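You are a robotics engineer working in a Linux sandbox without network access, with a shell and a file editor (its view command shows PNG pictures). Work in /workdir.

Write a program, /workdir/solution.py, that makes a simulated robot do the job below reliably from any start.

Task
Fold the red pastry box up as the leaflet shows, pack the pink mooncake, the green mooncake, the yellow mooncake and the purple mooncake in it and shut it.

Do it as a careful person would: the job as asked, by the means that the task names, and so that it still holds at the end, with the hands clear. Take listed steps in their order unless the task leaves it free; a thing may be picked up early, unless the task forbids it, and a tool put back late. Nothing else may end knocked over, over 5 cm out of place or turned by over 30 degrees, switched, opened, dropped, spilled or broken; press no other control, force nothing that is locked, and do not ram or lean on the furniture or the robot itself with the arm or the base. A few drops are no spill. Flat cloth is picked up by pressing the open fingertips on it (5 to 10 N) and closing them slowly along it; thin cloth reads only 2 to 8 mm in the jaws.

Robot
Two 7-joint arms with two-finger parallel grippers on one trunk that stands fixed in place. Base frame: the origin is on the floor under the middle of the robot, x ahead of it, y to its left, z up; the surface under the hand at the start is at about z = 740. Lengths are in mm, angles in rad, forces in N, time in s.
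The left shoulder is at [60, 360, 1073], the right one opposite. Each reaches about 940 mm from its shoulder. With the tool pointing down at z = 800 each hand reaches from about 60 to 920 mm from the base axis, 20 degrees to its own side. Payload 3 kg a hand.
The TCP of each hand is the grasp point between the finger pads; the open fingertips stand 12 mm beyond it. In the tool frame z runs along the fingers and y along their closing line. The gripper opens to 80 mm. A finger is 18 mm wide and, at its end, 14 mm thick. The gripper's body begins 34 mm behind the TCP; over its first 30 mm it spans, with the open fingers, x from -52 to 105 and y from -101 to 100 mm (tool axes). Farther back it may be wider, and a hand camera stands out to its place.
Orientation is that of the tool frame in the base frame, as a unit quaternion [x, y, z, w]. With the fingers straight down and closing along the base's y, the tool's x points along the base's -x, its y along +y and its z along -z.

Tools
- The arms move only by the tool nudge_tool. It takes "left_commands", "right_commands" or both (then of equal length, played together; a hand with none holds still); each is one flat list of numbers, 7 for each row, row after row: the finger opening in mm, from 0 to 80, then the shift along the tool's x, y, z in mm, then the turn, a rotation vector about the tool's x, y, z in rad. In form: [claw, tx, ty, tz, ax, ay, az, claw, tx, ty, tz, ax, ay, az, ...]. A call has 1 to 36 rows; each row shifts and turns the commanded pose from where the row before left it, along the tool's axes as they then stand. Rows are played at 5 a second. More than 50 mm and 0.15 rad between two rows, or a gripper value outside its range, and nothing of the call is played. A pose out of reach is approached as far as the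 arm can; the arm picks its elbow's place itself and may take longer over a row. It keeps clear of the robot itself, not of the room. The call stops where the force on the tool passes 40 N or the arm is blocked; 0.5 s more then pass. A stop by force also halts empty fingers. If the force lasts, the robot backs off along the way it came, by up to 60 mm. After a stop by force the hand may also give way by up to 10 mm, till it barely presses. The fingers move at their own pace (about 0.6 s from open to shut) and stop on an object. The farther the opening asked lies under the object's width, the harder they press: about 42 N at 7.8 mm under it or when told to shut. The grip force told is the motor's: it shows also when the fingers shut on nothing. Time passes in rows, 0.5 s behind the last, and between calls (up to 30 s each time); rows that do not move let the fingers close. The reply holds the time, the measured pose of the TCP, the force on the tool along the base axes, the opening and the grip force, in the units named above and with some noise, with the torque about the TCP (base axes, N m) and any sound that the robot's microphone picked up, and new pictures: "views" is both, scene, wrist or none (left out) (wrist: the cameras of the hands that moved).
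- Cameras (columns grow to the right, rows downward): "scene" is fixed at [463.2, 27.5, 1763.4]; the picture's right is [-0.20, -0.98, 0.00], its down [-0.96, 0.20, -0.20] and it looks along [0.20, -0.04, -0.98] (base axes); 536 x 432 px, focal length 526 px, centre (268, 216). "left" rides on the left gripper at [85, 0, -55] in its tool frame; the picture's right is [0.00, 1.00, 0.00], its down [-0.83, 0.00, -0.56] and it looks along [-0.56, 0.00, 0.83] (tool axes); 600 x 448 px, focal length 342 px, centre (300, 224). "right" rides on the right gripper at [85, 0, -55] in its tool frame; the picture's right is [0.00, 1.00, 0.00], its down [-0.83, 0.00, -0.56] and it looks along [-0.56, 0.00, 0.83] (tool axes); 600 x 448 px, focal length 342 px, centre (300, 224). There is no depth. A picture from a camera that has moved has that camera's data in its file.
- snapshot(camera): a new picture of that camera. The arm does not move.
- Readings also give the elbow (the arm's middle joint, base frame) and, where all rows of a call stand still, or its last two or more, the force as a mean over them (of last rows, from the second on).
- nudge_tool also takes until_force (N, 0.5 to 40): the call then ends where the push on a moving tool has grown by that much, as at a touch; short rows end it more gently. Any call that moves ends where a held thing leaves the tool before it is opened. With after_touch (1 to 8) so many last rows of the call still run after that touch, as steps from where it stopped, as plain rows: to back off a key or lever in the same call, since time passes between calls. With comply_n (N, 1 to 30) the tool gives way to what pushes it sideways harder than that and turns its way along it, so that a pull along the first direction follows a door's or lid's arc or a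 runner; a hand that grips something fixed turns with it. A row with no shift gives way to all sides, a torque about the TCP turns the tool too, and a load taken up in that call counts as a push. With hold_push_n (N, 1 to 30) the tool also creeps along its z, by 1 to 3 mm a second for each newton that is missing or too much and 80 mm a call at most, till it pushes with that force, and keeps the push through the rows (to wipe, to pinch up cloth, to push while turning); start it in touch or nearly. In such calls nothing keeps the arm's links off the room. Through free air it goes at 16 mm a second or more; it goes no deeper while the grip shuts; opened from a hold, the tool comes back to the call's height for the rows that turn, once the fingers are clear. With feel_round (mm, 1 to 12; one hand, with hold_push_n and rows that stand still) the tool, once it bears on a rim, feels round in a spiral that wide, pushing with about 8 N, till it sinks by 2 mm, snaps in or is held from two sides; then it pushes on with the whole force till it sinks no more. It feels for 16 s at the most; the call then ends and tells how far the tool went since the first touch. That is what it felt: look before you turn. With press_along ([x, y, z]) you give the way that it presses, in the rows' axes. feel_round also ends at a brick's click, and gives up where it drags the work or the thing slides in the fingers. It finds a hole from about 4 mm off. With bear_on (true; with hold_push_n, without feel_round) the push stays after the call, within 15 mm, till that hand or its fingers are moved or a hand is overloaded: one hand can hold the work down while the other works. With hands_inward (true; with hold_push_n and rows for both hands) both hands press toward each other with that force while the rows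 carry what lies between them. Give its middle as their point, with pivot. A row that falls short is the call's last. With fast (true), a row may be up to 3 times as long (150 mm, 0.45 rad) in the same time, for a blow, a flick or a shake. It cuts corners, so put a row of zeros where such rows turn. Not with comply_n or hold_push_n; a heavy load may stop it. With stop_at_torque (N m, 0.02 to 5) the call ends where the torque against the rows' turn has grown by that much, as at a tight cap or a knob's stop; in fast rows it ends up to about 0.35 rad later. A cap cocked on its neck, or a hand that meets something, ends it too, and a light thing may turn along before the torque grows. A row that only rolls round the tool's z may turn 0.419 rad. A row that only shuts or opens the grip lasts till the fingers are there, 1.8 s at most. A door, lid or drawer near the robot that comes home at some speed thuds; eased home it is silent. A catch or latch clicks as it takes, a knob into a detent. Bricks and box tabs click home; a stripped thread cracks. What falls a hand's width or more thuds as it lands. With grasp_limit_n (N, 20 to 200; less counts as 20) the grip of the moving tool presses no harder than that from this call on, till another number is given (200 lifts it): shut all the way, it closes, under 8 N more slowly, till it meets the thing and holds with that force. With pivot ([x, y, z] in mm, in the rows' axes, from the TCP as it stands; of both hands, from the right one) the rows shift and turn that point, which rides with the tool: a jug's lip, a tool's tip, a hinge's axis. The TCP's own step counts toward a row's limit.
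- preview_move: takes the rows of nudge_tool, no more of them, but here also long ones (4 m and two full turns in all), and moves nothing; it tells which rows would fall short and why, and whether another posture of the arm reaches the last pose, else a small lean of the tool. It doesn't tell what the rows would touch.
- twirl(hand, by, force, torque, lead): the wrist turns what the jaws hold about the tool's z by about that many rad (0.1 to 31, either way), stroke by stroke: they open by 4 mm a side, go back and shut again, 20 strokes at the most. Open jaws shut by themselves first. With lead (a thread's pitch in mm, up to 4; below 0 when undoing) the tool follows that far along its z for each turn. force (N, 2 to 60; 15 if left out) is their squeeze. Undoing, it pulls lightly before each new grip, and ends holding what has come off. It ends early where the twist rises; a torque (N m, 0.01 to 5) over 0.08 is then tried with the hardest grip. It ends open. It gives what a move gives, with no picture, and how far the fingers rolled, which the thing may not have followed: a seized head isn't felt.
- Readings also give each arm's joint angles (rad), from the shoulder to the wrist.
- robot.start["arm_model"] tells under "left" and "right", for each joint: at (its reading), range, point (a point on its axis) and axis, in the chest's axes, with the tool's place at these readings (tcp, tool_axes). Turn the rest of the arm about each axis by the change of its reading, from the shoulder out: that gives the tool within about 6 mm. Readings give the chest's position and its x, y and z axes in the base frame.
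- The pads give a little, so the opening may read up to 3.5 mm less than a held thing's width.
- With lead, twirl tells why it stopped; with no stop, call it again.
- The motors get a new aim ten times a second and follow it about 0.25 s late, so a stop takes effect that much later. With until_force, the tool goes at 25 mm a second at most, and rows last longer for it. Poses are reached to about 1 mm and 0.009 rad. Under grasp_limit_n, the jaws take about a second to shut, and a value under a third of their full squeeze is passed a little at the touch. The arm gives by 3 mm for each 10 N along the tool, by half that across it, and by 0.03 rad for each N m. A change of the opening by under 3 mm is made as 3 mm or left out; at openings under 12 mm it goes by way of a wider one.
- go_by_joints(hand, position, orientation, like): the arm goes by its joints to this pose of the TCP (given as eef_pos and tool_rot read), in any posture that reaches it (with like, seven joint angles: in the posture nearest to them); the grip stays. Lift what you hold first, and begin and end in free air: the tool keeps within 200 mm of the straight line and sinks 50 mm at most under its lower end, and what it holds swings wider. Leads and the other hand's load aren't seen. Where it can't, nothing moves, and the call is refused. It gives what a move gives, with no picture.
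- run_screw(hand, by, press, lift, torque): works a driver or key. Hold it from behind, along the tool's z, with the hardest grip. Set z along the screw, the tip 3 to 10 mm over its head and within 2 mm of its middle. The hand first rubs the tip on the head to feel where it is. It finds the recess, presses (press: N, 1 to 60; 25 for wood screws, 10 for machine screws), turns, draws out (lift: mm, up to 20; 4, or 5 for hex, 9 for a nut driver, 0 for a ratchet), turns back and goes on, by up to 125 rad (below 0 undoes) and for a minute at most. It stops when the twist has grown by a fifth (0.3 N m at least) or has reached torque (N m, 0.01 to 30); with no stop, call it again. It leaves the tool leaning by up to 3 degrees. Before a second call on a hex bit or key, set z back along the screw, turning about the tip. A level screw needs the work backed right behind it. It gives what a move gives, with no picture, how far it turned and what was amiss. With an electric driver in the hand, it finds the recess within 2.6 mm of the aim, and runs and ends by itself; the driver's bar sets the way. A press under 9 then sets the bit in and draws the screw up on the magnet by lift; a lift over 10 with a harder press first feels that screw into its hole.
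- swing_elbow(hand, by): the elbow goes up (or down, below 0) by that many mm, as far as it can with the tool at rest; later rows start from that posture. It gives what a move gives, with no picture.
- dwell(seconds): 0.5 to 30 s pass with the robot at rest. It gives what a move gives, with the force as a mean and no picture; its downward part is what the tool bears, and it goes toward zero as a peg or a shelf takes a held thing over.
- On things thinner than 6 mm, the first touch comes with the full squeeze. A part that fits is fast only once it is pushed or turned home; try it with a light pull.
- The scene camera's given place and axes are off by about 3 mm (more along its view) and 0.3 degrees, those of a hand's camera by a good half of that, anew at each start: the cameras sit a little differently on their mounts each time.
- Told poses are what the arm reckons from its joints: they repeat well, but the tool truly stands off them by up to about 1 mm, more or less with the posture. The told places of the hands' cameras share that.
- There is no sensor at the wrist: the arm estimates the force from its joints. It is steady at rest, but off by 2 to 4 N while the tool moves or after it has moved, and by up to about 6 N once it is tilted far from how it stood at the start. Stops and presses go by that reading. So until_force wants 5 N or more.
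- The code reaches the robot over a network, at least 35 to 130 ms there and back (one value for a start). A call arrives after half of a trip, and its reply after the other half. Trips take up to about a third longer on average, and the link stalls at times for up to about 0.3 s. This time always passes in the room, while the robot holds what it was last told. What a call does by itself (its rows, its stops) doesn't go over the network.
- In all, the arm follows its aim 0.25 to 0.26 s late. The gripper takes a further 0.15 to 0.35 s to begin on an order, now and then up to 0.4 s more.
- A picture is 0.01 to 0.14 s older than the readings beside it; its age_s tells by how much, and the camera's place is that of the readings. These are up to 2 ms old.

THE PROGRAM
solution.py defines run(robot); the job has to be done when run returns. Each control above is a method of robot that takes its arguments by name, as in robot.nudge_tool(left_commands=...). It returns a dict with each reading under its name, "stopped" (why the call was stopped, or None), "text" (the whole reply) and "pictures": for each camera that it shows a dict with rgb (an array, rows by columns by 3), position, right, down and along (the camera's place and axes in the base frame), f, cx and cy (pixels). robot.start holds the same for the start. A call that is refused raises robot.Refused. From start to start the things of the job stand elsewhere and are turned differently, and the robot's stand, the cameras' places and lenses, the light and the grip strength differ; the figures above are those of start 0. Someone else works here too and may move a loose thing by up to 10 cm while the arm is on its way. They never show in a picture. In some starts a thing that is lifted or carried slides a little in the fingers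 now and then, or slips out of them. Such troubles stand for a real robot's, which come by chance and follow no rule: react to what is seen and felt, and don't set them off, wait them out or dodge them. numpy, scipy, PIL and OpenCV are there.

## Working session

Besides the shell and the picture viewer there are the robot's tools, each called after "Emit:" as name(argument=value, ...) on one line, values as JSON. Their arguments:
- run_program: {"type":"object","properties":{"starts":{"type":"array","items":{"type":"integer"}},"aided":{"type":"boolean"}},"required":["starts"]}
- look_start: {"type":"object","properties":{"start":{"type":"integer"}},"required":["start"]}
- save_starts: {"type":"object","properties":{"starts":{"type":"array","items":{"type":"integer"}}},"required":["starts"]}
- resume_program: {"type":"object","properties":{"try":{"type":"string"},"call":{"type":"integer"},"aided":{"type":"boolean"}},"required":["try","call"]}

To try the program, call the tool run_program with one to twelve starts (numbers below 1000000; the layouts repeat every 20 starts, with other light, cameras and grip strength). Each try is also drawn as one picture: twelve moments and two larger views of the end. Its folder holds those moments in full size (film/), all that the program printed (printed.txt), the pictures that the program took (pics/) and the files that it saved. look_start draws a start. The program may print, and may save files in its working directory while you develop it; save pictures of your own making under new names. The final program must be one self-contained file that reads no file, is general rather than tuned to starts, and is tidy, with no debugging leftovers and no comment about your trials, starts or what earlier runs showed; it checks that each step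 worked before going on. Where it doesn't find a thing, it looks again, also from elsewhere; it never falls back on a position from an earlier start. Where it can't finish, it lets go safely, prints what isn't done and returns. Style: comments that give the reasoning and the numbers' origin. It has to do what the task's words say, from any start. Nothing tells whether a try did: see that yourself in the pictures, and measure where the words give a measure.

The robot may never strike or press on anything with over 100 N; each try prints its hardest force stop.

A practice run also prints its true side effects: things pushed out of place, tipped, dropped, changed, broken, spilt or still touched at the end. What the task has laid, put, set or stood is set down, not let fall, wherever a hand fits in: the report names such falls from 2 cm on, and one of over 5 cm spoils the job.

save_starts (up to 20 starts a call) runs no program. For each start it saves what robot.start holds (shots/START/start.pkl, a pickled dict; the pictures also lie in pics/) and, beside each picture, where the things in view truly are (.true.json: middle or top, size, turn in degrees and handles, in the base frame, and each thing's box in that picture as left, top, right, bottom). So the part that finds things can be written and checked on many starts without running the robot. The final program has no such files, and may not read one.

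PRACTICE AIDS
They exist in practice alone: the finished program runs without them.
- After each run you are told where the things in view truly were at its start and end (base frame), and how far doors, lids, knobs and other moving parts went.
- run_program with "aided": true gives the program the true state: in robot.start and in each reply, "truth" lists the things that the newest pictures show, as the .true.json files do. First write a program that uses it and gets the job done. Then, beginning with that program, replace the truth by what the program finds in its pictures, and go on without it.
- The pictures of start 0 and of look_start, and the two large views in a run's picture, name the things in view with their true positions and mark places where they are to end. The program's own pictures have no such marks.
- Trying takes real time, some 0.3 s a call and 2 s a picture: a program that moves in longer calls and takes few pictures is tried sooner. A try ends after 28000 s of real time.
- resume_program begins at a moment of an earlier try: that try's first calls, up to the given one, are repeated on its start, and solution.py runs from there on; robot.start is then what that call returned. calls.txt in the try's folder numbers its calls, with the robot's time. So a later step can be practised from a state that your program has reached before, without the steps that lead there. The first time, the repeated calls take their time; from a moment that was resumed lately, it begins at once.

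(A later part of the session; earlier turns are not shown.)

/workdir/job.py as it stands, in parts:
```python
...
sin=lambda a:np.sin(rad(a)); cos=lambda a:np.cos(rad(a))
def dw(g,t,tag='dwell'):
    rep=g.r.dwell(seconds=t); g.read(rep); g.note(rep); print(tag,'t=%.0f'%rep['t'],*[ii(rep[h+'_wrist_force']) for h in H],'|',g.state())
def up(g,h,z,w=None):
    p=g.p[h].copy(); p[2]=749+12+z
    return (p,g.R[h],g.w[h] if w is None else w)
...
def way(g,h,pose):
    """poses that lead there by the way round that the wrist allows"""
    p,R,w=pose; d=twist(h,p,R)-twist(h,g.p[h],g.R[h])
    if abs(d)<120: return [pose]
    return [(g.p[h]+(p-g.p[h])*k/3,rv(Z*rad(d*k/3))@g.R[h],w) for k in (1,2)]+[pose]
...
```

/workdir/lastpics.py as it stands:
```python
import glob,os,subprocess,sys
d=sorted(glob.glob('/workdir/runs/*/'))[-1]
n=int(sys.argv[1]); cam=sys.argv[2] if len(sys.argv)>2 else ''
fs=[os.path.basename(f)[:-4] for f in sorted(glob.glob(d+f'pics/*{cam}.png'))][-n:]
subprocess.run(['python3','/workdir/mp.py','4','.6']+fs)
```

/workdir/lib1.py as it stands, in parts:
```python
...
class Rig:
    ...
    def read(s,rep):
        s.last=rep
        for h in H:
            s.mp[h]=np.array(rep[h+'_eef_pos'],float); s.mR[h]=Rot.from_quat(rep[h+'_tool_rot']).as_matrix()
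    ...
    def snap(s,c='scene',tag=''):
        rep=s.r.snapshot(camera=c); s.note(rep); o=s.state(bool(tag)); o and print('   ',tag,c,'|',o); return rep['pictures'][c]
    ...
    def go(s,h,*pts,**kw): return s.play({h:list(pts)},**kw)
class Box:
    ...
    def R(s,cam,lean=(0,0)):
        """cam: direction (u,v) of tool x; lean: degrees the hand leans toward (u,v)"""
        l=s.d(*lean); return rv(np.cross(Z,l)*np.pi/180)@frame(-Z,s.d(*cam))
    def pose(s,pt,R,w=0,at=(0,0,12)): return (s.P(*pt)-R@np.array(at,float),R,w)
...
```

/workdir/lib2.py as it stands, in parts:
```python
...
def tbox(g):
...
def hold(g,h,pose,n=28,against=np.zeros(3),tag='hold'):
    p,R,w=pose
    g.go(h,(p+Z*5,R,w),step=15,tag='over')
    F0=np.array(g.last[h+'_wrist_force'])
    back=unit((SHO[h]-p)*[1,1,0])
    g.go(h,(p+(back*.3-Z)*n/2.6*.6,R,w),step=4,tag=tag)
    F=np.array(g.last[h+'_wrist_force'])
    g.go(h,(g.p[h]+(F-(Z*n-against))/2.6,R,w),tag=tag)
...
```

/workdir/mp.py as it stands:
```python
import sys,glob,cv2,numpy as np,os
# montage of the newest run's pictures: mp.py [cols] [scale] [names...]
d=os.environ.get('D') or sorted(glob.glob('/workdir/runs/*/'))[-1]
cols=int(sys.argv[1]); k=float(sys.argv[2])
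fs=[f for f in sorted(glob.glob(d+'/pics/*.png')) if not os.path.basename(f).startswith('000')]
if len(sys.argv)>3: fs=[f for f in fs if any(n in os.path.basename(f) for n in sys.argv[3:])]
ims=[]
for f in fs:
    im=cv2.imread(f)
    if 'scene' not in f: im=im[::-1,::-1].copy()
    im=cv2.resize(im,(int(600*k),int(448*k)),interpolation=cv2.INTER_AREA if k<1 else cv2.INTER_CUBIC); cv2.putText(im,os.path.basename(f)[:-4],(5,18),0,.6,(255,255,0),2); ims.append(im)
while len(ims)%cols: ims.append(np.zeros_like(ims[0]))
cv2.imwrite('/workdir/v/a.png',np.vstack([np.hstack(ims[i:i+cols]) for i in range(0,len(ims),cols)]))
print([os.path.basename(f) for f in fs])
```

```bash
cd /workdir; cat >> job.py <<'E'
def shut(g):
    g.snap(); b=tbox(g); F,L=b.F,b.L; h=L
    Rh=b.R((0,-1),(0,-40))
    Hd=lambda z: b.pose((0,-82,z),Rh,60,at=(-5,0,12))
    g.go(F,up(g,F,110)); g.go(F,*way(g,F,Hd(100)),tag='above')
    hold(g,F,Hd(56),14)
    def P(v,z,lean=0): return b.pose((0,v,z),b.R((0,1),(0,lean)),0,at=(-9,0,12))
    g.go(h,P(298,70),P(298,2),step=20,tag='down')
    g.go(h,P(286,2),step=2,tag='edge')
    def A(a):
        r=np.interp(a,[0,30,90],[204.5,202,190]); dz=np.interp(a,[0,30,90],[0,12,0])
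        return P(81.5+r*cos(a)+1.5*sin(a),2+r*sin(a)-dz)
    for a0,a1,st in ((0,12,2),(12,32,4),(32,62,5),(62,90,7)):
        g.go(h,*[A(a) for a in np.arange(a0+st,a1+1,st)],tag=f'rise {a1}'); g.snap(F)
    B=lambda a,r=135: P(81.5-r*sin(a)+1.5*cos(a),54.7+r*cos(a)+1.5*sin(a),min(a/3,15))
    for a0,a1,st in ((0,30,6),(30,50,5),(50,62,3),(62,70,2),(70,78,2),(78,86,2),(86,92,2)):
        g.go(h,*[B(a) for a in np.arange(a0+st,a1+1,st)],tag=f'over {a1}'); g.snap(F)
    g.snap(L); g.snap()
    g.go(h,up(g,h,100),step=10,tag='off'); dw(g,2); g.snap(F); g.snap(L); g.snap()
E
cat > solution.py <<'E'
import sys
sys.path.insert(0,'/workdir')
from job import *
def run(robot):
    g=Rig(robot); g.other=1; shut(g)
E
```

```text
(no output)
```

Emit:
resume_program(try="035_start3", call=179, aided=true)

```text
start 3: the program ran to its end; ended at 334 s after 37 calls; force stops 0; side effects: pastry box front is still touched; pastry box roll is still touched; picture: runs/036_start3/film.png
truly, at the start (base frame, mm): red pastry box middle [587.0, 116.0, 750.0], turned 180.0 degrees; pink mooncake middle [513.0, 362.0, 760.0], turned 149.0 degrees; red pastry box inside top [587.0, 114.0, 752.0], turned 180.0 degrees; green mooncake middle [546.0, -371.0, 757.0], turned -61.0 degrees; yellow mooncake middle [737.0, 293.0, 760.0], turned -5.0 degrees; purple mooncake middle [748.0, -278.0, 759.0], turned -95.0 degrees; red pastry box lid flap middle [585.0, -194.0, 750.0], turned to 0.0 degrees (shut 90.0, open 0.0); red pastry box right lid wing middle [493.0, -98.0, 750.0], turned to 0.0 degrees (shut 90.0, open 0.0); red pastry box lid middle [585.0, -95.0, 750.0], turned to 0.0 degrees (shut 90.0, open 0.0); red pastry box left lid wing middle [678.0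, -99.0, 750.0], turned to 0.0 degrees (shut 90.0, open 0.0); red pastry box right back ear middle [483.0, 9.0, 750.0], turned to 0.0 degrees (shut 90.0, open 0.0); red pastry box back wall middle [586.0, 8.0, 750.0], turned to -0.0 degrees (shut 90.0, open 0.0); red pastry box right front ear middle [484.0, 224.0, 750.0], turned to -0.0 degrees (shut 90.0, open 0.0); maple pastry board middle [586.0, 22.0, 744.0], turned -90.0 degrees; red pastry box inner wall middle [588.0, 283.0, 750.0], turned to 0.0 degrees (shut 90.0, open 0.0); red pastry box wall top middle [588.0, 254.0, 750.0], turned to 0.0 degrees (shut 90.0, open 0.0)
truly, at the end (base frame, mm): red pastry box middle [548.0, 109.0, 751.0], turned 179.0 degrees; pink mooncake middle [514.0, 361.0, 760.0], turned 149.0 degrees; red pastry box inside top [548.0, 107.0, 752.0], turned 179.0 degrees; green mooncake middle [547.0, -373.0, 757.0], turned -61.0 degrees; yellow mooncake middle [738.0, 293.0, 760.0], turned -5.0 degrees; purple mooncake middle [752.0, -278.0, 758.0], turned -96.0 degrees; red pastry box wall top middle [549.0, 187.0, 804.0], turned to 89.6 degrees (shut 90.0, open 0.0); red pastry box front wall middle [549.0, 191.0, 777.0], turned to 89.5 degrees (shut 90.0, open 0.0); red pastry box inner wall middle [549.0, 183.0, 777.0], turned to 89.6 degrees (shut 90.0, open 0.0); red pastry box right front ear middle [502.0, 188.0, 777.0], turned to 89.6 degrees (shut 90.0, open 0.0); red pastry box left front ear middle [596.0, 186.0, 777.0], turned to 89.6 degrees (shut 90.0, open 0.0); red pastry box right side middle [471.0, 110.0, 777.0], turned to 90.4 degrees (shut 90.0, open 0.0); red pastry box left side middle [624.0, 108.0, 777.0], turned to 90.5 degrees (shut 90.0, open 0.0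); red pastry box right back ear middle [499.0, 26.0, 777.0], turned to 80.1 degrees (shut 90.0, open 0.0); red pastry box left back ear middle [594.0, 25.0, 777.0], turned to 80.6 degrees (shut 90.0, open 0.0); maple pastry board middle [587.0, 22.0, 744.0], turned -90.0 degrees
truly, parts that move: red pastry box lid flap turns from 90 (shut) to 0 (open) degrees: 0 at the start, 0 to 172 on the way, 101.8 at the end; red pastry box right lid wing turns from 90 (shut) to 0 (open) degrees: 0 at the start, 0 to 95.4 on the way, 95.3 at the end; red pastry box lid turns from 90 (shut) to 0 (open) degrees: 0 at the start, 0 to 32.2 on the way, 10.3 at the end; red pastry box left lid wing turns from 90 (shut) to 0 (open) degrees: 0 at the start, 0 to 93.5 on the way, 93.5 at the end; red pastry box right back ear turns from 90 (shut) to 0 (open) degrees: 0 at the start, 0 to 80.2 on the way, 80.1 at the end; red pastry box back wall turns from 90 (shut) to 0 (open) degrees: -0 at the start, -0.1 to 4.8 on the way, -0.1 at the end; red pastry box right front ear turns from 90 (shut) to 0 (open) degrees: -0 at the start, -0 to 89.6 on the way, 89.6 at the end; red pastry box inner wall turns from 90 (shut) to 0 (open) degrees: 0 at the start, 0 to 89.6 on the way, 89.6 at the end
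```

```bash
cd /workdir; ./lg; python3 lastpics.py 16
```

```text
/workdir/runs/036_start3/
     scene | WT=90 lW=94 rW=95 rBE=80 lBE=81 FL=102 rS=90 lS=91 box=547,109,751,179,t0
above t=306 l e0,0,1 F0,-1,-1 w59.7,0.2 | IW=90
over t=308 l e0,0,0 F-1,1,-1 w59.7,0.0 | 
hold t=309 l e1,0,3 F0,1,6 w59.7,0.0 | 
hold t=310 l e1,1,5 F0,1,14 w59.4,0.0 | 
down t=311 r e0,0,0 F2,1,2 (l d[0.9 0.8 4.6] F[-3.6  2.6 12.9]) | 
edge t=313 r e0,-2,0 F0,-1,0 (l d[0.9 0.8 4.6] F[-3.1  2.3 11.9]) | 
rise 12 t=315 r e0,-2,-1 F2,-7,2 (l d[1.1 0.9 4.6] F[-2.3  2.1 10.8]) | LID=7 BW=5
     left | FW=90
rise 32 t=316 r e0,-1,0 F2,-5,2 (l d[1.3 1.6 4.6] F[-0.2  2.9 11.7]) | LID=32 box=548,111,750,179,t0
rise 62 t=318 r e-1,1,-2 F1,0,2 (l d[1.2 1.  4.6] F[-0.7  1.5 11.9]) | LID=10 box=548,109,751,179,t0
rise 90 t=320 r e-1,1,-2 F2,-1,2 (l d[1.2 0.9 4.6] F[-0.2  0.6 11.9]) | BW=-0
over 30 t=321 r e-1,0,-2 F2,1,3 (l d[1.2 1.  4.5] F[-0.6  1.4 12. ]) | 
over 50 t=323 r e-1,0,-2 F2,-1,1 (l d[1.2 0.9 4.5] F[-0.7  1.9 11.9]) | 
over 62 t=324 r e-1,0,-2 F2,0,2 (l d[1.2 0.9 4.5] F[-0.6  1.5 12.1]) | 
over 70 t=326 r e-1,0,-2 F4,0,-1 (l d[1.2 0.9 4.5] F[-0.5  1.7 11.7]) | 
over 78 t=327 r e-1,-1,-2 F2,0,3 (l d[1.2 0.9 4.5] F[-0.7  2.1 11.9]) | 
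over 86 t=328 r e-1,0,-2 F0,1,2 (l d[1.2 0.9 4.5] F[-0.6  1.8 11.5]) | 
over 92 t=330 r e-1,0,-3 F1,0,1 (l d[1.2 0.9 4.5] F[-0.5  2.  11. ]) | 
     right | rFE=90 lFE=90
off t=332 r e-1,0,-2 F2,-2,0 (l d[1.2 1.  4.5] F[-0.4  1.6 10.8]) | 
dwell t=334 0,2,11 2,-2,0 | 
['234_left.png', '236_left.png', '238_left.png', '241_left.png', '243_left.png', '245_left.png', '247_left.png', '249_left.png', '251_left.png', '253_left.png', '255_left.png', '256_right.png', '257_scene.png', '260_left.png', '261_right.png', '262_scene.png']
```

View /workdir/v/a.png

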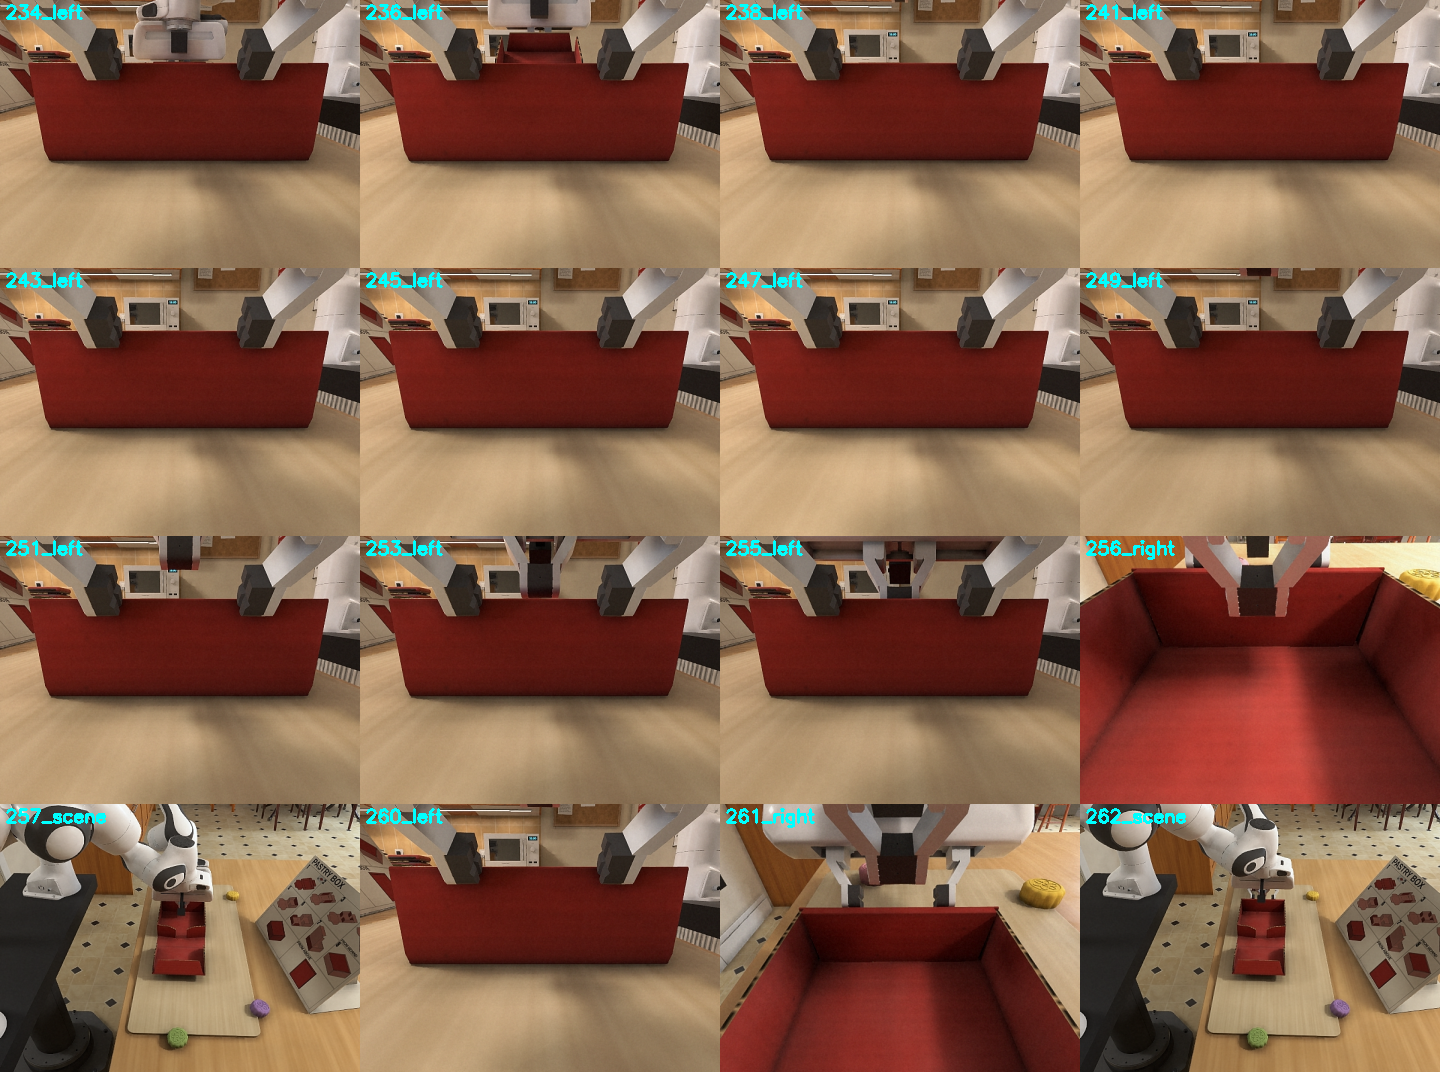

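```bash
cd /workdir; python3 - <<'E'
s=open('job.py').read()
s=s[:s.index('def shut')]
s+='''def shut(g):
    g.snap(); b=tbox(g); F,L=b.F,b.L; h=L
    Rh=b.R((0,-1),(0,-40))
    Hd=lambda z: b.pose((0,-82,z),Rh,60,at=(-5,0,12))
    g.go(F,up(g,F,110)); g.go(F,*way(g,F,Hd(100)),tag='above')
    hold(g,F,Hd(56),18)
    def P(v,z,lean=0): return b.pose((0,v,z),b.R((0,1),(0,lean)),0,at=(-9,0,12))
    g.go(h,P(298,70),P(298,1),step=20,tag='down')
    g.go(h,P(286,1),step=2,tag='edge')
    def A(a): return P(134.7+153*cos(a)-2,1+153*sin(a)-min(a/2,15),0)
    g.go(h,*[A(a) for a in np.arange(2,51,2)],tag='crease'); g.snap()
    g.go(h,P(300,70,10),P(305,38,38),step=15,tag='back'); g.snap()
    g.go(h,P(268,38,38),step=8,tag='under'); g.snap()
    def B(al,t2,r,lean):
        a=al+t2
        return P(81.5+53.2*cos(al)+r*cos(a)+1.5*sin(a),1.5+53.2*sin(al)+r*sin(a)-1.5*cos(a),lean)
    for a0,a1 in ((0,20),(20,40),(40,60),(60,90)):
        g.go(h,*[B(a,22,133,38) for a in np.arange(a0+5,a1+1,5)],tag=f'rise {a1}'); g.snap(F)
    for a0,a1,st in ((22,52,6),(52,62,2),(62,70,2),(70,78,2),(78,86,2),(86,92,2)):
        g.go(h,*[B(90,a,128,np.interp(a,[22,70],[38,15])) for a in np.arange(a0+st,a1+1,st)],tag=f'over {a1}'); g.snap(F)
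    g.snap(L); g.snap()
    g.go(h,up(g,h,100),step=10,tag='off'); dw(g,2); g.snap(F); g.snap(L); g.snap()
'''
open('job.py','w').write(s)
E
```

```text
(no output)
```

Emit:
resume_program(try="035_start3", call=179, aided=true)

```text
start 3: the program ran to its end; ended at 342 s after 41 calls; force stops 0; side effects: pastry box front is still touched; pastry box roll is still touched; picture: runs/037_start3/film.png
truly, at the start (base frame, mm): red pastry box middle [587.0, 116.0, 750.0], turned 180.0 degrees; pink mooncake middle [513.0, 362.0, 760.0], turned 149.0 degrees; red pastry box inside top [587.0, 114.0, 752.0], turned 180.0 degrees; green mooncake middle [546.0, -371.0, 757.0], turned -61.0 degrees; yellow mooncake middle [737.0, 293.0, 760.0], turned -5.0 degrees; purple mooncake middle [748.0, -278.0, 759.0], turned -95.0 degrees; red pastry box lid flap middle [585.0, -194.0, 750.0], turned to 0.0 degrees (shut 90.0, open 0.0); red pastry box right lid wing middle [493.0, -98.0, 750.0], turned to 0.0 degrees (shut 90.0, open 0.0); red pastry box lid middle [585.0, -95.0, 750.0], turned to 0.0 degrees (shut 90.0, open 0.0); red pastry box left lid wing middle [678.0, -99.0, 750.0], turned to 0.0 degrees (shut 90.0, open 0.0); red pastry box right back ear middle [483.0, 9.0, 750.0], turned to 0.0 degrees (shut 90.0, open 0.0); red pastry box back wall middle [586.0, 8.0, 750.0], turned to -0.0 degrees (shut 90.0, open 0.0); red pastry box right front ear middle [484.0, 224.0, 750.0], turned to -0.0 degrees (shut 90.0, open 0.0); maple pastry board middle [586.0, 22.0, 744.0], turned -90.0 degrees; red pastry box inner wall middle [588.0, 283.0, 750.0], turned to 0.0 degrees (shut 90.0, open 0.0); red pastry box wall top middle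 [588.0, 254.0, 750.0], turned to 0.0 degrees (shut 90.0, open 0.0)
truly, at the end (base frame, mm): red pastry box middle [548.0, 112.0, 750.0], turned 179.0 degrees; pink mooncake middle [514.0, 361.0, 760.0], turned 149.0 degrees; red pastry box inside top [548.0, 110.0, 752.0], turned 179.0 degrees; green mooncake middle [547.0, -373.0, 757.0], turned -61.0 degrees; yellow mooncake middle [738.0, 293.0, 760.0], turned -5.0 degrees; purple mooncake middle [752.0, -278.0, 758.0], turned -96.0 degrees; red pastry box wall top middle [549.0, 190.0, 803.0], turned to 89.7 degrees (shut 90.0, open 0.0); red pastry box front wall middle [550.0, 194.0, 777.0], turned to 90.5 degrees (shut 90.0, open 0.0); red pastry box inner wall middle [549.0, 186.0, 777.0], turned to 89.5 degrees (shut 90.0, open 0.0); red pastry box right front ear middle [502.0, 191.0, 777.0], turned to 90.0 degrees (shut 90.0, open 0.0); red pastry box left front ear middle [596.0, 190.0, 777.0], turned to 90.0 degrees (shut 90.0, open 0.0); red pastry box right side middle [472.0, 113.0, 777.0], turned to 90.4 degrees (shut 90.0, open 0.0); red pastry box left side middle [625.0, 111.0, 777.0], turned to 90.6 degrees (shut 90.0, open 0.0); red pastry box right back ear middle [500.0, 30.0, 777.0], turned to 80.2 degrees (shut 90.0, open 0.0); red pastry box left back ear middle [595.0, 29.0, 777.0], turned to 80.6 degrees (shut 90.0, open 0.0); maple pastry board middle [587.0, 22.0, 744.0], turned -90.0 degrees
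truly, parts that move: red pastry box lid flap turns from 90 (shut) to 0 (open) degrees: 0 at the start, 0 to 102.3 on the way, 101.9 at the end; red pastry box right lid wing turns from 90 (shut) to 0 (open) degrees: 0 at the start, 0 to 95.4 on the way, 95.3 at the end; red pastry box lid turns from 90 (shut) to 0 (open) degrees: 0 at the start, 0 to 60.7 on the way, 19.8 at the end; red pastry box left lid wing turns from 90 (shut) to 0 (open) degrees: 0 at the start, 0 to 93.5 on the way, 93.5 at the end; red pastry box right back ear turns from 90 (shut) to 0 (open) degrees: 0 at the start, 0 to 80.2 on the way, 80.2 at the end; red pastry box back wall turns from 90 (shut) to 0 (open) degrees: -0 at the start, -0.1 to 7.5 on the way, -0 at the end; red pastry box right front ear turns from 90 (shut) to 0 (open) degrees: -0 at the start, -0 to 90 on the way, 90 at the end; red pastry box inner wall turns from 90 (shut) to 0 (open) degrees: 0 at the start, 0 to 89.5 on the way, 89.5 at the end
```

```bash
cd /workdir; ./lg; python3 lastpics.py 12
```

```text
/workdir/runs/037_start3/
     scene | lW=94 rW=95 rBE=80 lBE=81 FL=102 rS=90 lS=91 box=547,109,751,179,t0
above t=306 l e0,0,1 F0,-1,-1 w59.7,0.2 | 
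over t=308 l e0,0,0 F-1,1,-1 w59.7,0.0 | 
hold t=309 l e1,0,3 F-2,1,10 w59.7,0.0 | 
hold t=310 l e2,1,5 F0,0,15 w59.7,0.0 | 
down t=311 r e0,-1,0 F-3,-1,14 (l d[1.5 1.1 5.1] F[-0.7  1.6 13.6]) | 
edge t=313 r e0,-2,0 F1,-2,0 (l d[1.5 1.1 5.1] F[-0.8  1.6 13.8]) | 
crease t=319 r e1,-6,6 F-1,-19,17 (l d[1.5 4.4 5.3] F[-1.9  8.3 12.5]) | LID=45 box=548,114,750,179,t0
back t=321 r e0,0,-1 F1,-1,2 (l d[1.6 2.9 5.5] F[-0.7  4.1 13.1]) | LID=13 box=548,112,750,179,t0
     scene | IW=90 WT=90
under t=323 r e1,-8,1 F0,-19,5 (l d[2.1 5.7 5.5] F[-1.5  8.3 13.6]) | LID=14 box=548,115,750,179,t0
rise 20 t=324 r e2,-3,2 F3,-11,8 (l d[2.4 7.2 5.4] F[-1.5 12.5 12.7]) | LID=45 box=549,117,750,179,t0
     left | FW=90
rise 40 t=326 r e-1,0,-1 F2,-4,0 (l d[2.3 4.4 5.5] F[-1.1  7.4 14.4]) | LID=61 BW=8 box=548,113,750,179,t0
rise 60 t=327 r e0,0,-2 F3,-2,1 (l d[2.3 3.9 5.5] F[-0.7  5.6 13.9]) | LID=20 BW=-0
rise 90 t=329 r e0,0,-3 F0,-1,1 (l d[2.2 3.6 5.4] F[-0.9  5.4 14.8]) | 
over 52 t=331 r e-1,0,-2 F2,0,1 (l d[2.1 3.3 5.4] F[ 0.   4.9 14.1]) | 
over 62 t=332 r e-1,0,-3 F3,0,2 (l d[2.1 3.3 5.4] F[-0.1  5.2 14.1]) | 
over 70 t=334 r e-2,-1,-3 F0,-1,1 (l d[2.1 3.3 5.4] F[-0.3  5.5 14.1]) | 
over 78 t=335 r e-1,0,-3 F3,-1,2 (l d[2.1 3.2 5.4] F[-0.4  5.2 14.6]) | 
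over 86 t=336 r e-1,0,-2 F1,-1,1 (l d[2.1 3.2 5.4] F[-0.5  5.3 14.4]) | 
over 92 t=338 r e-1,0,-3 F2,1,4 (l d[2.1 3.2 5.4] F[-0.2  5.2 14.2]) | 
     right | rFE=90 lFE=90
off t=340 r e-1,0,-3 F2,-2,0 (l d[2.1 3.1 5.4] F[ 0.   4.7 13.7]) | 
dwell t=342 0,5,14 2,-2,0 | 
['247_left.png', '249_left.png', '251_left.png', '253_left.png', '255_left.png', '257_left.png', '259_left.png', '260_right.png', '261_scene.png', '264_left.png', '265_right.png', '266_scene.png']
```

View /workdir/v/a.png

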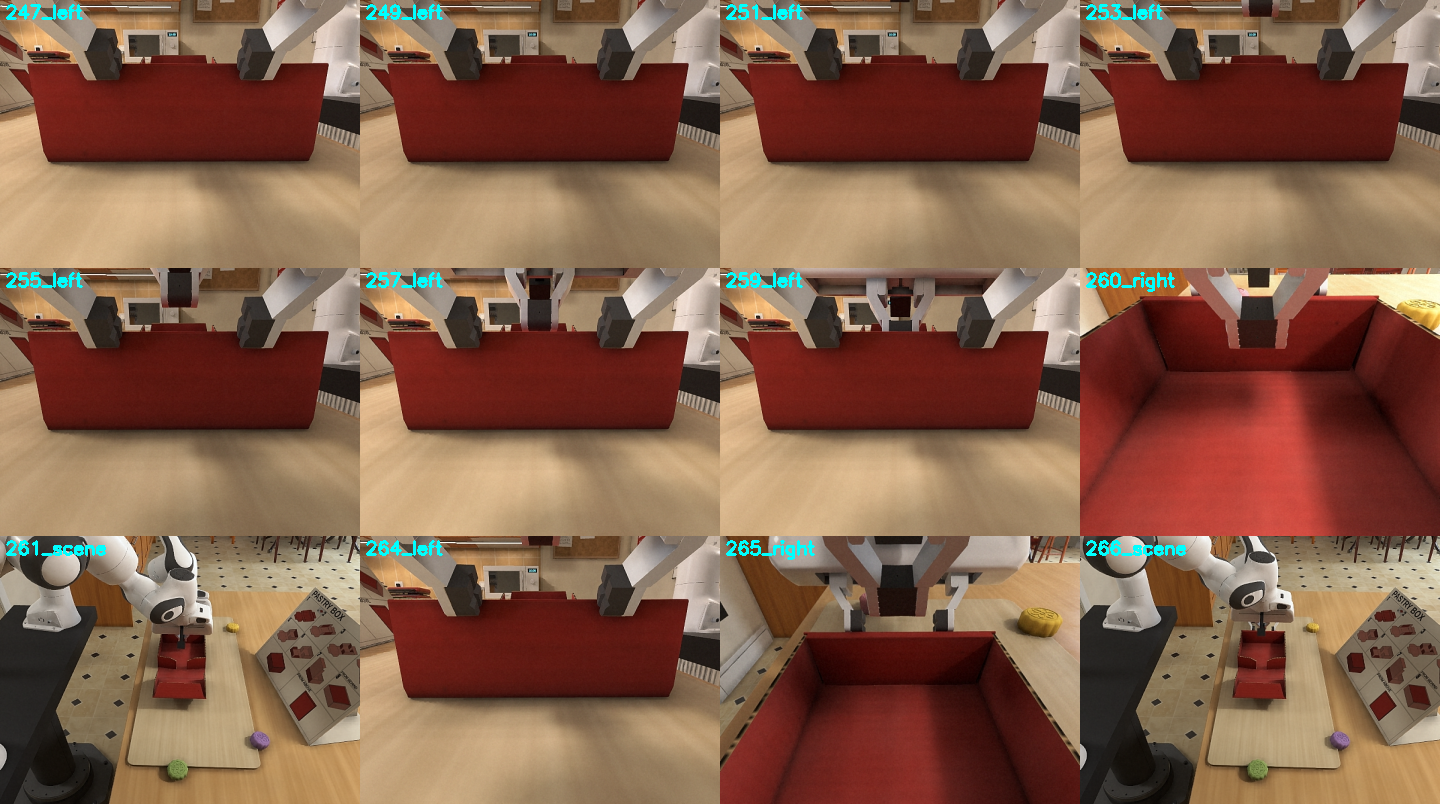

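```bash
cd /workdir; python3 - <<'E'
s=open('job.py').read()
a=s.index("    g.go(h,P(298,70),P(298,1)"); z=s.index("    for a0,a1,st in ((22,52")
s=s[:a]+'''    g.go(h,P(298,70,-5),P(298,1.5,-5),step=20,tag='down')
    g.go(h,P(286,1,-5),step=2,tag='edge')
    def A(a): return P(134.7+151*cos(a)+1.5*sin(a),1+151*sin(a)-a/15,-5+a/10)
    g.go(h,*[A(a) for a in np.arange(2,57,2)],tag='crease'); dw(g,1)
    g.go(h,P(262,110,0),P(300,70,10),P(300,22,25),step=15,tag='back'); g.snap()
    def B(al,t2,r,lean):
        a=al+t2; k=max(a,90-lean)
        return P(81.5+53.2*cos(al)+153*cos(a)+1.5*sin(a)-(153-r)*cos(k),1.5+53.2*sin(al)+153*sin(a)-1.5*cos(a)-(153-r)*sin(k),lean)
    g.go(h,B(0,17,133,25),step=6,tag='under'); g.snap()
    for a0,a1 in ((0,20),(20,40),(40,60),(60,90)):
        g.go(h,*[B(a,min(28,17+a),133,25) for a in np.arange(a0+5,a1+1,5)],tag=f'rise {a1}'); g.snap(F)
'''+s[z:].replace('[38,15]','[25,15]').replace('(22,52,6)','(28,52,6)')
open('job.py','w').write(s)
E
```

```text
(no output)
```

Emit:
resume_program(try="035_start3", call=179, aided=true)

```text
start 3: the program ran to its end; ended at 345 s after 41 calls; force stops 0; side effects: pastry box front is still touched; pastry box roll is still touched; picture: runs/038_start3/film.png
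truly, at the start (base frame, mm): red pastry box middle [587.0, 116.0, 750.0], turned 180.0 degrees; pink mooncake middle [513.0, 362.0, 760.0], turned 149.0 degrees; red pastry box inside top [587.0, 114.0, 752.0], turned 180.0 degrees; green mooncake middle [546.0, -371.0, 757.0], turned -61.0 degrees; yellow mooncake middle [737.0, 293.0, 760.0], turned -5.0 degrees; purple mooncake middle [748.0, -278.0, 759.0], turned -95.0 degrees; red pastry box lid flap middle [585.0, -194.0, 750.0], turned to 0.0 degrees (shut 90.0, open 0.0); red pastry box right lid wing middle [493.0, -98.0, 750.0], turned to 0.0 degrees (shut 90.0, open 0.0); red pastry box lid middle [585.0, -95.0, 750.0], turned to 0.0 degrees (shut 90.0, open 0.0); red pastry box left lid wing middle [678.0, -99.0, 750.0], turned to 0.0 degrees (shut 90.0, open 0.0); red pastry box right back ear middle [483.0, 9.0, 750.0], turned to 0.0 degrees (shut 90.0, open 0.0); red pastry box back wall middle [586.0, 8.0, 750.0], turned to -0.0 degrees (shut 90.0, open 0.0); red pastry box right front ear middle [484.0, 224.0, 750.0], turned to -0.0 degrees (shut 90.0, open 0.0); maple pastry board middle [586.0, 22.0, 744.0], turned -90.0 degrees; red pastry box inner wall middle [588.0, 283.0, 750.0], turned to 0.0 degrees (shut 90.0, open 0.0); red pastry box wall top middle [588.0, 254.0, 750.0], turned to 0.0 degrees (shut 90.0, open 0.0)
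truly, at the end (base frame, mm): red pastry box middle [548.0, 110.0, 750.0], turned 179.0 degrees; pink mooncake middle [514.0, 361.0, 760.0], turned 149.0 degrees; red pastry box inside top [548.0, 108.0, 752.0], turned 179.0 degrees; green mooncake middle [547.0, -373.0, 757.0], turned -61.0 degrees; yellow mooncake middle [738.0, 293.0, 760.0], turned -5.0 degrees; purple mooncake middle [752.0, -278.0, 758.0], turned -96.0 degrees; red pastry box wall top middle [549.0, 188.0, 803.0], turned to 89.7 degrees (shut 90.0, open 0.0); red pastry box front wall middle [549.0, 191.0, 777.0], turned to 90.3 degrees (shut 90.0, open 0.0); red pastry box inner wall middle [549.0, 184.0, 777.0], turned to 89.5 degrees (shut 90.0, open 0.0); red pastry box right front ear middle [502.0, 189.0, 777.0], turned to 89.8 degrees (shut 90.0, open 0.0); red pastry box left front ear middle [596.0, 188.0, 777.0], turned to 89.8 degrees (shut 90.0, open 0.0); red pastry box right side middle [472.0, 111.0, 777.0], turned to 90.4 degrees (shut 90.0, open 0.0); red pastry box left side middle [624.0, 109.0, 777.0], turned to 90.5 degrees (shut 90.0, open 0.0); red pastry box right back ear middle [499.0, 27.0, 777.0], turned to 80.2 degrees (shut 90.0, open 0.0); red pastry box left back ear middle [594.0, 26.0, 777.0], turned to 80.7 degrees (shut 90.0, open 0.0); maple pastry board middle [587.0, 22.0, 744.0], turned -90.0 degrees
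truly, parts that move: red pastry box lid flap turns from 90 (shut) to 0 (open) degrees: 0 at the start, 0 to 102.2 on the way, 101.9 at the end; red pastry box right lid wing turns from 90 (shut) to 0 (open) degrees: 0 at the start, 0 to 95.4 on the way, 95.3 at the end; red pastry box lid turns from 90 (shut) to 0 (open) degrees: 0 at the start, 0 to 63.4 on the way, 18.5 at the end; red pastry box left lid wing turns from 90 (shut) to 0 (open) degrees: 0 at the start, 0 to 93.5 on the way, 93.5 at the end; red pastry box right back ear turns from 90 (shut) to 0 (open) degrees: 0 at the start, 0 to 80.2 on the way, 80.2 at the end; red pastry box back wall turns from 90 (shut) to 0 (open) degrees: -0 at the start, -0.1 to 11 on the way, -0 at the end; red pastry box right front ear turns from 90 (shut) to 0 (open) degrees: -0 at the start, -0 to 89.8 on the way, 89.8 at the end; red pastry box inner wall turns from 90 (shut) to 0 (open) degrees: 0 at the start, 0 to 89.5 on the way, 89.5 at the end
```

```bash
cd /workdir; ./lg; python3 lastpics.py 12
```

```text
/workdir/runs/038_start3/
     scene | lW=94 rW=95 rBE=80 lBE=81 FL=102 rS=90 lS=91 box=547,109,751,179,t0
above t=306 l e0,0,1 F0,-1,-1 w59.7,0.2 | 
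over t=308 l e0,0,0 F-1,1,-1 w59.7,0.0 | 
hold t=309 l e1,0,3 F-2,1,10 w59.7,0.0 | 
hold t=310 l e2,1,5 F0,0,15 w59.7,0.0 | 
down t=312 r e-1,0,0 F1,0,1 (l d[1.5 1.2 5.1] F[-1.2  2.  14.4]) | 
edge t=314 r e-1,-2,-1 F2,-4,3 (l d[1.5 1.1 5.1] F[-0.5  1.5 13.4]) | 
crease t=320 r e0,-2,3 F-2,-9,10 (l d[1.5 1.5 5.1] F[-0.4  2.5 12.9]) | LID=54
dwell t=321 0,2,13 -2,-9,9 | 
back t=324 r e-1,0,0 F1,0,2 (l d[1.5 1.6 5.1] F[-0.6  2.9 12.2]) | LID=19
     scene | IW=90 WT=90
under t=326 r e0,0,0 F5,0,-1 (l d[1.5 1.4 5.1] F[-0.3  2.3 13.4]) | 
rise 20 t=327 r e0,0,-1 F2,-1,1 (l d[1.6 1.4 5.1] F[-0.2  2.5 13.4]) | LID=42 BW=8
     left | FW=90
rise 40 t=328 r e-1,0,-1 F2,-1,1 (l d[1.6 1.4 5.1] F[-0.2  3.4 13.9]) | LID=63 BW=11
rise 60 t=330 r e-1,0,-1 F2,-2,1 (l d[1.6 1.3 5.1] F[-1.   3.2 14.4]) | LID=18 BW=-0
rise 90 t=332 r e-1,0,-1 F3,-2,0 (l d[1.6 1.3 5. ] F[-0.5  2.9 14. ]) | 
over 52 t=333 r e-1,0,-2 F2,-1,2 (l d[1.6 1.3 5.1] F[-0.6  3.  14.7]) | 
over 62 t=335 r e-1,0,-2 F2,-2,3 (l d[1.6 1.3 5. ] F[-0.3  3.  13.5]) | 
over 70 t=336 r e-1,-1,-2 F2,-1,1 (l d[1.6 1.3 5. ] F[-0.3  3.  14. ]) | 
over 78 t=338 r e-1,0,-2 F3,-1,4 (l d[1.6 1.3 5. ] F[-0.4  3.2 14.1]) | 
over 86 t=339 r e-2,-1,-2 F2,-1,2 (l d[1.6 1.3 5. ] F[-0.6  3.  14. ]) | 
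over 92 t=340 r e-1,-1,-1 F1,-2,0 (l d[1.6 1.3 5. ] F[-0.6  3.1 14.1]) | 
     right | rFE=90 lFE=90
off t=342 r e-1,0,-2 F2,0,-2 (l d[1.6 1.3 5. ] F[-0.8  3.4 14.2]) | 
dwell t=345 0,3,14 2,0,-2 | 
['248_left.png', '250_left.png', '252_left.png', '254_left.png', '256_left.png', '258_left.png', '260_left.png', '261_right.png', '262_scene.png', '265_left.png', '266_right.png', '267_scene.png']
```

View /workdir/v/a.png

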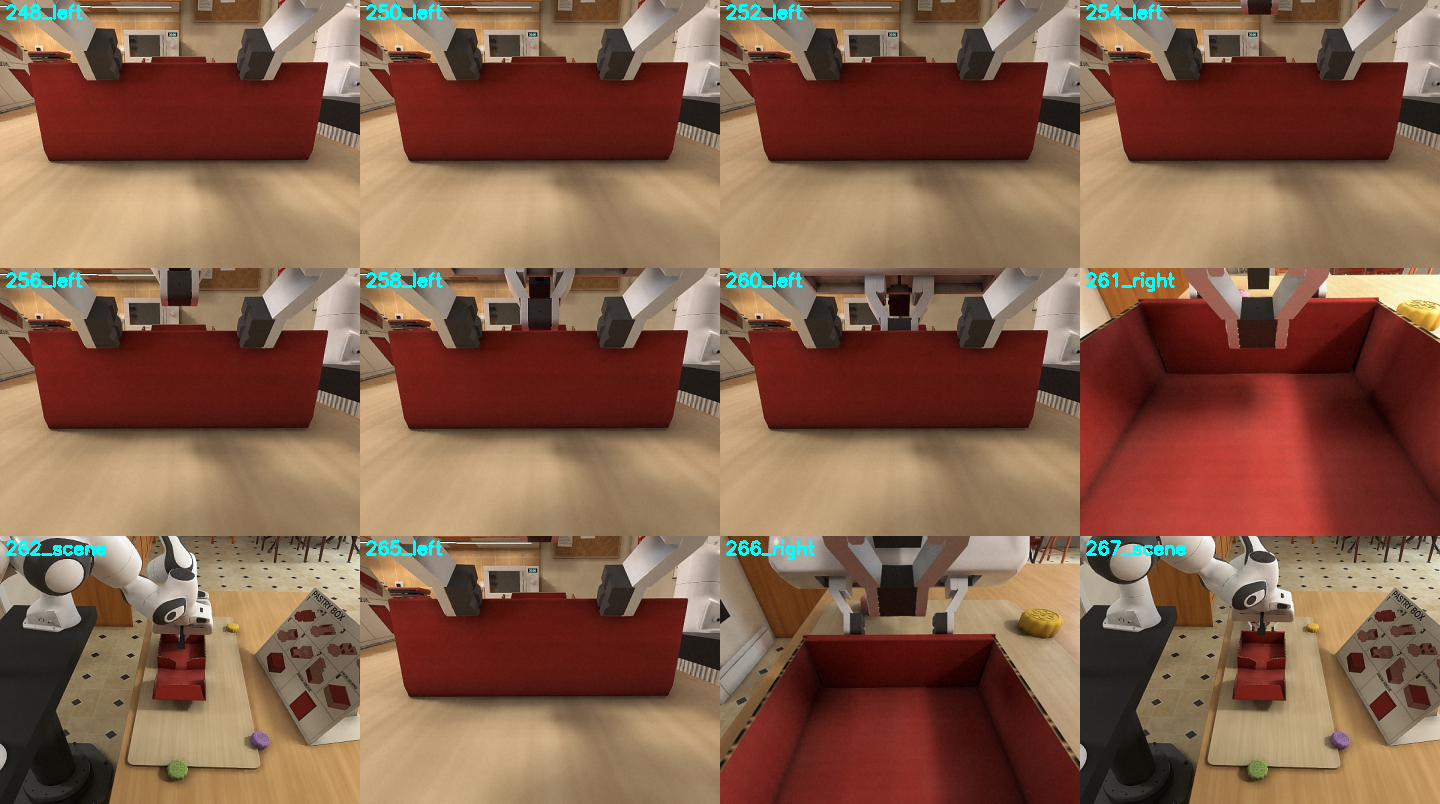

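```bash
cd /workdir; python3 - <<'E'
s=open('job.py').read()
s=s.replace('''def shut(g):''','''def tuck(g,b,h,sg,ep=1,wend=17.5):
    R=b.R((0,ep))
    P=lambda d,w,z=28: b.pose((sg*(79-w/2),ep*(78.3-d+9),z),R,w)
    g.go(h,*way(g,h,P(-16,40,75)),P(-16,40),tag='straddle')
    g.go(h,P(28,40),P(36,32),P(42,24),P(42,wend),P(42,wend),step=6,tag='tuck'); dw(g,3); g.snap(h)
    g.go(h,P(40,28),P(28,40),P(-6,40),P(-6,40,75),step=12,tag='off'); g.snap(h)
def shut(g):''')
s=s.replace('''    hold(g,F,Hd(56),18)
''','''    hold(g,F,Hd(56),18)
    g.goon=1
    for sg in (1,-1): tuck(g,b,h,sg)
    g.goon=0
''')
open('job.py','w').write(s)
E
sed -n '/^def shut/,$p' job.py
```

```text
def shut(g):
    g.snap(); b=tbox(g); F,L=b.F,b.L; h=L
    Rh=b.R((0,-1),(0,-40))
    Hd=lambda z: b.pose((0,-82,z),Rh,60,at=(-5,0,12))
    g.go(F,up(g,F,110)); g.go(F,*way(g,F,Hd(100)),tag='above')
    hold(g,F,Hd(56),18)
    g.goon=1
    for sg in (1,-1): tuck(g,b,h,sg)
    g.goon=0
    def P(v,z,lean=0): return b.pose((0,v,z),b.R((0,1),(0,lean)),0,at=(-9,0,12))
    g.go(h,P(298,70,-5),P(298,1.5,-5),step=20,tag='down')
    g.go(h,P(286,1,-5),step=2,tag='edge')
    def A(a): return P(134.7+151*cos(a)+1.5*sin(a),1+151*sin(a)-a/15,-5+a/10)
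    g.go(h,*[A(a) for a in np.arange(2,57,2)],tag='crease'); dw(g,1)
    g.go(h,P(262,110,0),P(300,70,10),P(300,22,25),step=15,tag='back'); g.snap()
    def B(al,t2,r,lean):
        a=al+t2; k=max(a,90-lean)
        return P(81.5+53.2*cos(al)+153*cos(a)+1.5*sin(a)-(153-r)*cos(k),1.5+53.2*sin(al)+153*sin(a)-1.5*cos(a)-(153-r)*sin(k),lean)
    g.go(h,B(0,17,133,25),step=6,tag='under'); g.snap()
    for a0,a1 in ((0,20),(20,40),(40,60),(60,90)):
        g.go(h,*[B(a,min(28,17+a),133,25) for a in np.arange(a0+5,a1+1,5)],tag=f'rise {a1}'); g.snap(F)
    for a0,a1,st in ((28,52,6),(52,62,2),(62,70,2),(70,78,2),(78,86,2),(86,92,2)):
        g.go(h,*[B(90,a,128,np.interp(a,[22,70],[25,15])) for a in np.arange(a0+st,a1+1,st)],tag=f'over {a1}'); g.snap(F)
    g.snap(L); g.snap()
    g.go(h,up(g,h,100),step=10,tag='off'); dw(g,2); g.snap(F); g.snap(L); g.snap()
```

Emit:
resume_program(try="035_start3", call=179, aided=true)

```text
start 3: the program ran to its end; ended at 370 s after 53 calls; force stops 1, the hardest at 43 N; side effects: pastry box front is still touched; pastry box roll is still touched; picture: runs/039_start3/film.png
truly, at the start (base frame, mm): red pastry box middle [587.0, 116.0, 750.0], turned 180.0 degrees; pink mooncake middle [513.0, 362.0, 760.0], turned 149.0 degrees; red pastry box inside top [587.0, 114.0, 752.0], turned 180.0 degrees; green mooncake middle [546.0, -371.0, 757.0], turned -61.0 degrees; yellow mooncake middle [737.0, 293.0, 760.0], turned -5.0 degrees; purple mooncake middle [748.0, -278.0, 759.0], turned -95.0 degrees; red pastry box lid flap middle [585.0, -194.0, 750.0], turned to 0.0 degrees (shut 90.0, open 0.0); red pastry box right lid wing middle [493.0, -98.0, 750.0], turned to 0.0 degrees (shut 90.0, open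 0.0); red pastry box lid middle [585.0, -95.0, 750.0], turned to 0.0 degrees (shut 90.0, open 0.0); red pastry box left lid wing middle [678.0, -99.0, 750.0], turned to 0.0 degrees (shut 90.0, open 0.0); red pastry box right back ear middle [483.0, 9.0, 750.0], turned to 0.0 degrees (shut 90.0, open 0.0); red pastry box back wall middle [586.0, 8.0, 750.0], turned to -0.0 degrees (shut 90.0, open 0.0); red pastry box right front ear middle [484.0, 224.0, 750.0], turned to -0.0 degrees (shut 90.0, open 0.0); maple pastry board middle [586.0, 22.0, 744.0], turned -90.0 degrees; red pastry box inner wall middle [588.0, 283.0, 750.0], turned to 0.0 degrees (shut 90.0, open 0.0); red pastry box wall top middle [588.0, 254.0, 750.0], turned to 0.0 degrees (shut 90.0, open 0.0)
truly, at the end (base frame, mm): red pastry box middle [545.0, 127.0, 750.0], turned 173.0 degrees; pink mooncake middle [514.0, 361.0, 760.0], turned 149.0 degrees; red pastry box inside top [545.0, 126.0, 752.0], turned 173.0 degrees; green mooncake middle [547.0, -374.0, 757.0], turned -61.0 degrees; yellow mooncake middle [738.0, 293.0, 760.0], turned -5.0 degrees; purple mooncake middle [752.0, -278.0, 758.0], turned -96.0 degrees; red pastry box wall top middle [555.0, 205.0, 804.0], turned to 89.5 degrees (shut 90.0, open 0.0); red pastry box front wall middle [555.0, 208.0, 777.0], turned to 90.1 degrees (shut 90.0, open 0.0); red pastry box inner wall middle [555.0, 201.0, 777.0], turned to 89.7 degrees (shut 90.0, open 0.0); red pastry box right front ear middle [509.0, 211.0, 776.0], turned to 89.7 degrees (shut 90.0, open 0.0); red pastry box left front ear middle [601.0, 199.0, 776.0], turned to 89.7 degrees (shut 90.0, open 0.0); red pastry box left side middle [620.0, 118.0, 777.0], turned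 to 91.4 degrees (shut 90.0, open 0.0); red pastry box right side middle [470.0, 137.0, 777.0], turned to 91.0 degrees (shut 90.0, open 0.0); red pastry box left back ear middle [582.0, 47.0, 776.0], turned to 95.2 degrees (shut 90.0, open 0.0); red pastry box right back ear middle [488.0, 52.0, 776.0], turned to 82.0 degrees (shut 90.0, open 0.0); red pastry box back wall middle [531.0, 20.0, 750.0], turned to -0.0 degrees (shut 90.0, open 0.0)
truly, parts that move: red pastry box lid flap turns from 90 (shut) to 0 (open) degrees: 0 at the start, 0 to 102.2 on the way, 102.1 at the end; red pastry box right lid wing turns from 90 (shut) to 0 (open) degrees: 0 at the start, 0 to 95.4 on the way, 95.3 at the end; red pastry box lid turns from 90 (shut) to 0 (open) degrees: 0 at the start, 0 to 0 on the way, 0 at the end; red pastry box left lid wing turns from 90 (shut) to 0 (open) degrees: 0 at the start, 0 to 93.5 on the way, 93.4 at the end; red pastry box right back ear turns from 90 (shut) to 0 (open) degrees: 0 at the start, 0 to 96.6 on the way, 82 at the end; red pastry box back wall turns from 90 (shut) to 0 (open) degrees: -0 at the start, -0.1 to -0 on the way, -0 at the end; red pastry box right front ear turns from 90 (shut) to 0 (open) degrees: -0 at the start, -0 to 90 on the way, 89.7 at the end; red pastry box inner wall turns from 90 (shut) to 0 (open) degrees: 0 at the start, 0 to 89.7 on the way, 89.7 at the end
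```

```bash
cd /workdir; ./lg | sed 's/(l d[^)]*)//'; python3 lastpics.py 8
```

```text
/workdir/runs/039_start3/
     scene | lW=94 rW=95 rBE=80 lBE=81 FL=102 rS=90 lS=91 box=547,109,751,179,t0
above t=306 l e1,-1,1 F0,-1,-2 w59.7,0.2 | 
over t=308 l e1,0,1 F0,-1,-1 w59.7,0.0 | 
hold t=309 l e0,0,3 F-1,0,10 w59.7,0.0 | 
hold t=310 l e1,1,6 F-2,1,18 w59.7,0.0 | 
straddle t=312 r e0,0,-1 F2,1,1 w40.0,0.1  | 
tuck t=316 r e-1,0,-1 F0,1,2 w18.1,0.2  | lBE=165
dwell t=319 -3,2,15 0,0,2 | 
     right | IW=90 lFE=90
off t=322 r e-1,-1,-1 F1,-1,1 w40.0,0.1  | lBE=96
straddle t=324 r e0,0,-1 F0,0,3 w40.0,0.0  | 
tuck t=326 r e7,-19,-1 r0.02 F2,-2,5 w23.8,0.1 STOP stopped in row 12 (right hand): the force on the tool passed its limit at 43 N (the readings are from after th | rBE=96 box=549,128,750,176,t0
dwell t=330 0,2,3 2,-3,6 | 
off t=333 r e-1,1,0 F0,0,1 w40.5,0.2  | rBE=82 box=545,128,750,173,t0
     right | rFE=90
down t=337 r e-1,1,-1 F2,0,0  | 
edge t=339 r e-1,1,0 F2,-1,0  | 
crease t=345 r e-1,1,-1 F3,0,2  | 
dwell t=346 0,3,6 3,0,2 | 
back t=349 r e-1,0,-1 F3,-3,1  | 
     scene | WT=90
under t=351 r e-1,0,0 F2,-2,2  | 
rise 20 t=352 r e-1,2,0 F4,-2,0  | 
     left | FW=90
rise 40 t=354 r e-1,1,0 F2,-3,-1  | 
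rise 60 t=355 r e0,1,-1 F1,-3,1  | 
rise 90 t=357 r e-1,0,-1 F3,-2,0  | 
over 52 t=358 r e-1,1,0 F1,-4,1  | 
over 62 t=360 r e-1,0,0 F1,0,1  | 
over 70 t=361 r e-1,1,0 F3,-2,2  | 
over 78 t=363 r e0,1,-1 F2,0,1  | 
over 86 t=364 r e0,1,-1 F1,0,-1  | 
over 92 t=365 r e-1,1,-1 F1,0,1  | 
off t=367 r e0,0,0 F-1,0,-1  | 
dwell t=370 -1,2,5 -1,0,-1 | 
['269_left.png', '271_left.png', '273_left.png', '274_right.png', '275_scene.png', '278_left.png', '279_right.png', '280_scene.png']
```

```bash
cd /workdir; python3 - <<'E'
s=open('job.py').read()
a=s.index('def tuck'); z=s.index('def shut')
s=s[:a]+'''def tuck(g,b,h,sg,ep=1,wend=18.5):
    R=b.R((0,ep))
    P=lambda d,q,o=86,z=28: b.pose((sg*(o+76.5-q)/2,ep*(78.3-d+9),z),R,o-76.5+q)
    g.go(h,*way(g,h,P(-18,38,z=75)),P(-18,38),tag='straddle')
    g.go(h,P(28,38),P(36,30,83),P(42,22,80),P(42,wend-2.5,79),P(42,wend-2.5,79),step=6,tag='tuck'); dw(g,3); g.snap(h)
    g.go(h,P(40,26,82),P(28,38),P(-6,38),P(-6,38,z=75),step=12,tag='off'); g.snap(h)
'''+s[z:]
s=s.replace("    g.goon=1\n    for sg in (1,-1): tuck(g,b,h,sg)\n    g.goon=0\n","    for sg in (1,-1): tuck(g,b,h,sg)\n")
open('job.py','w').write(s)
E
```

```text
(no output)
```

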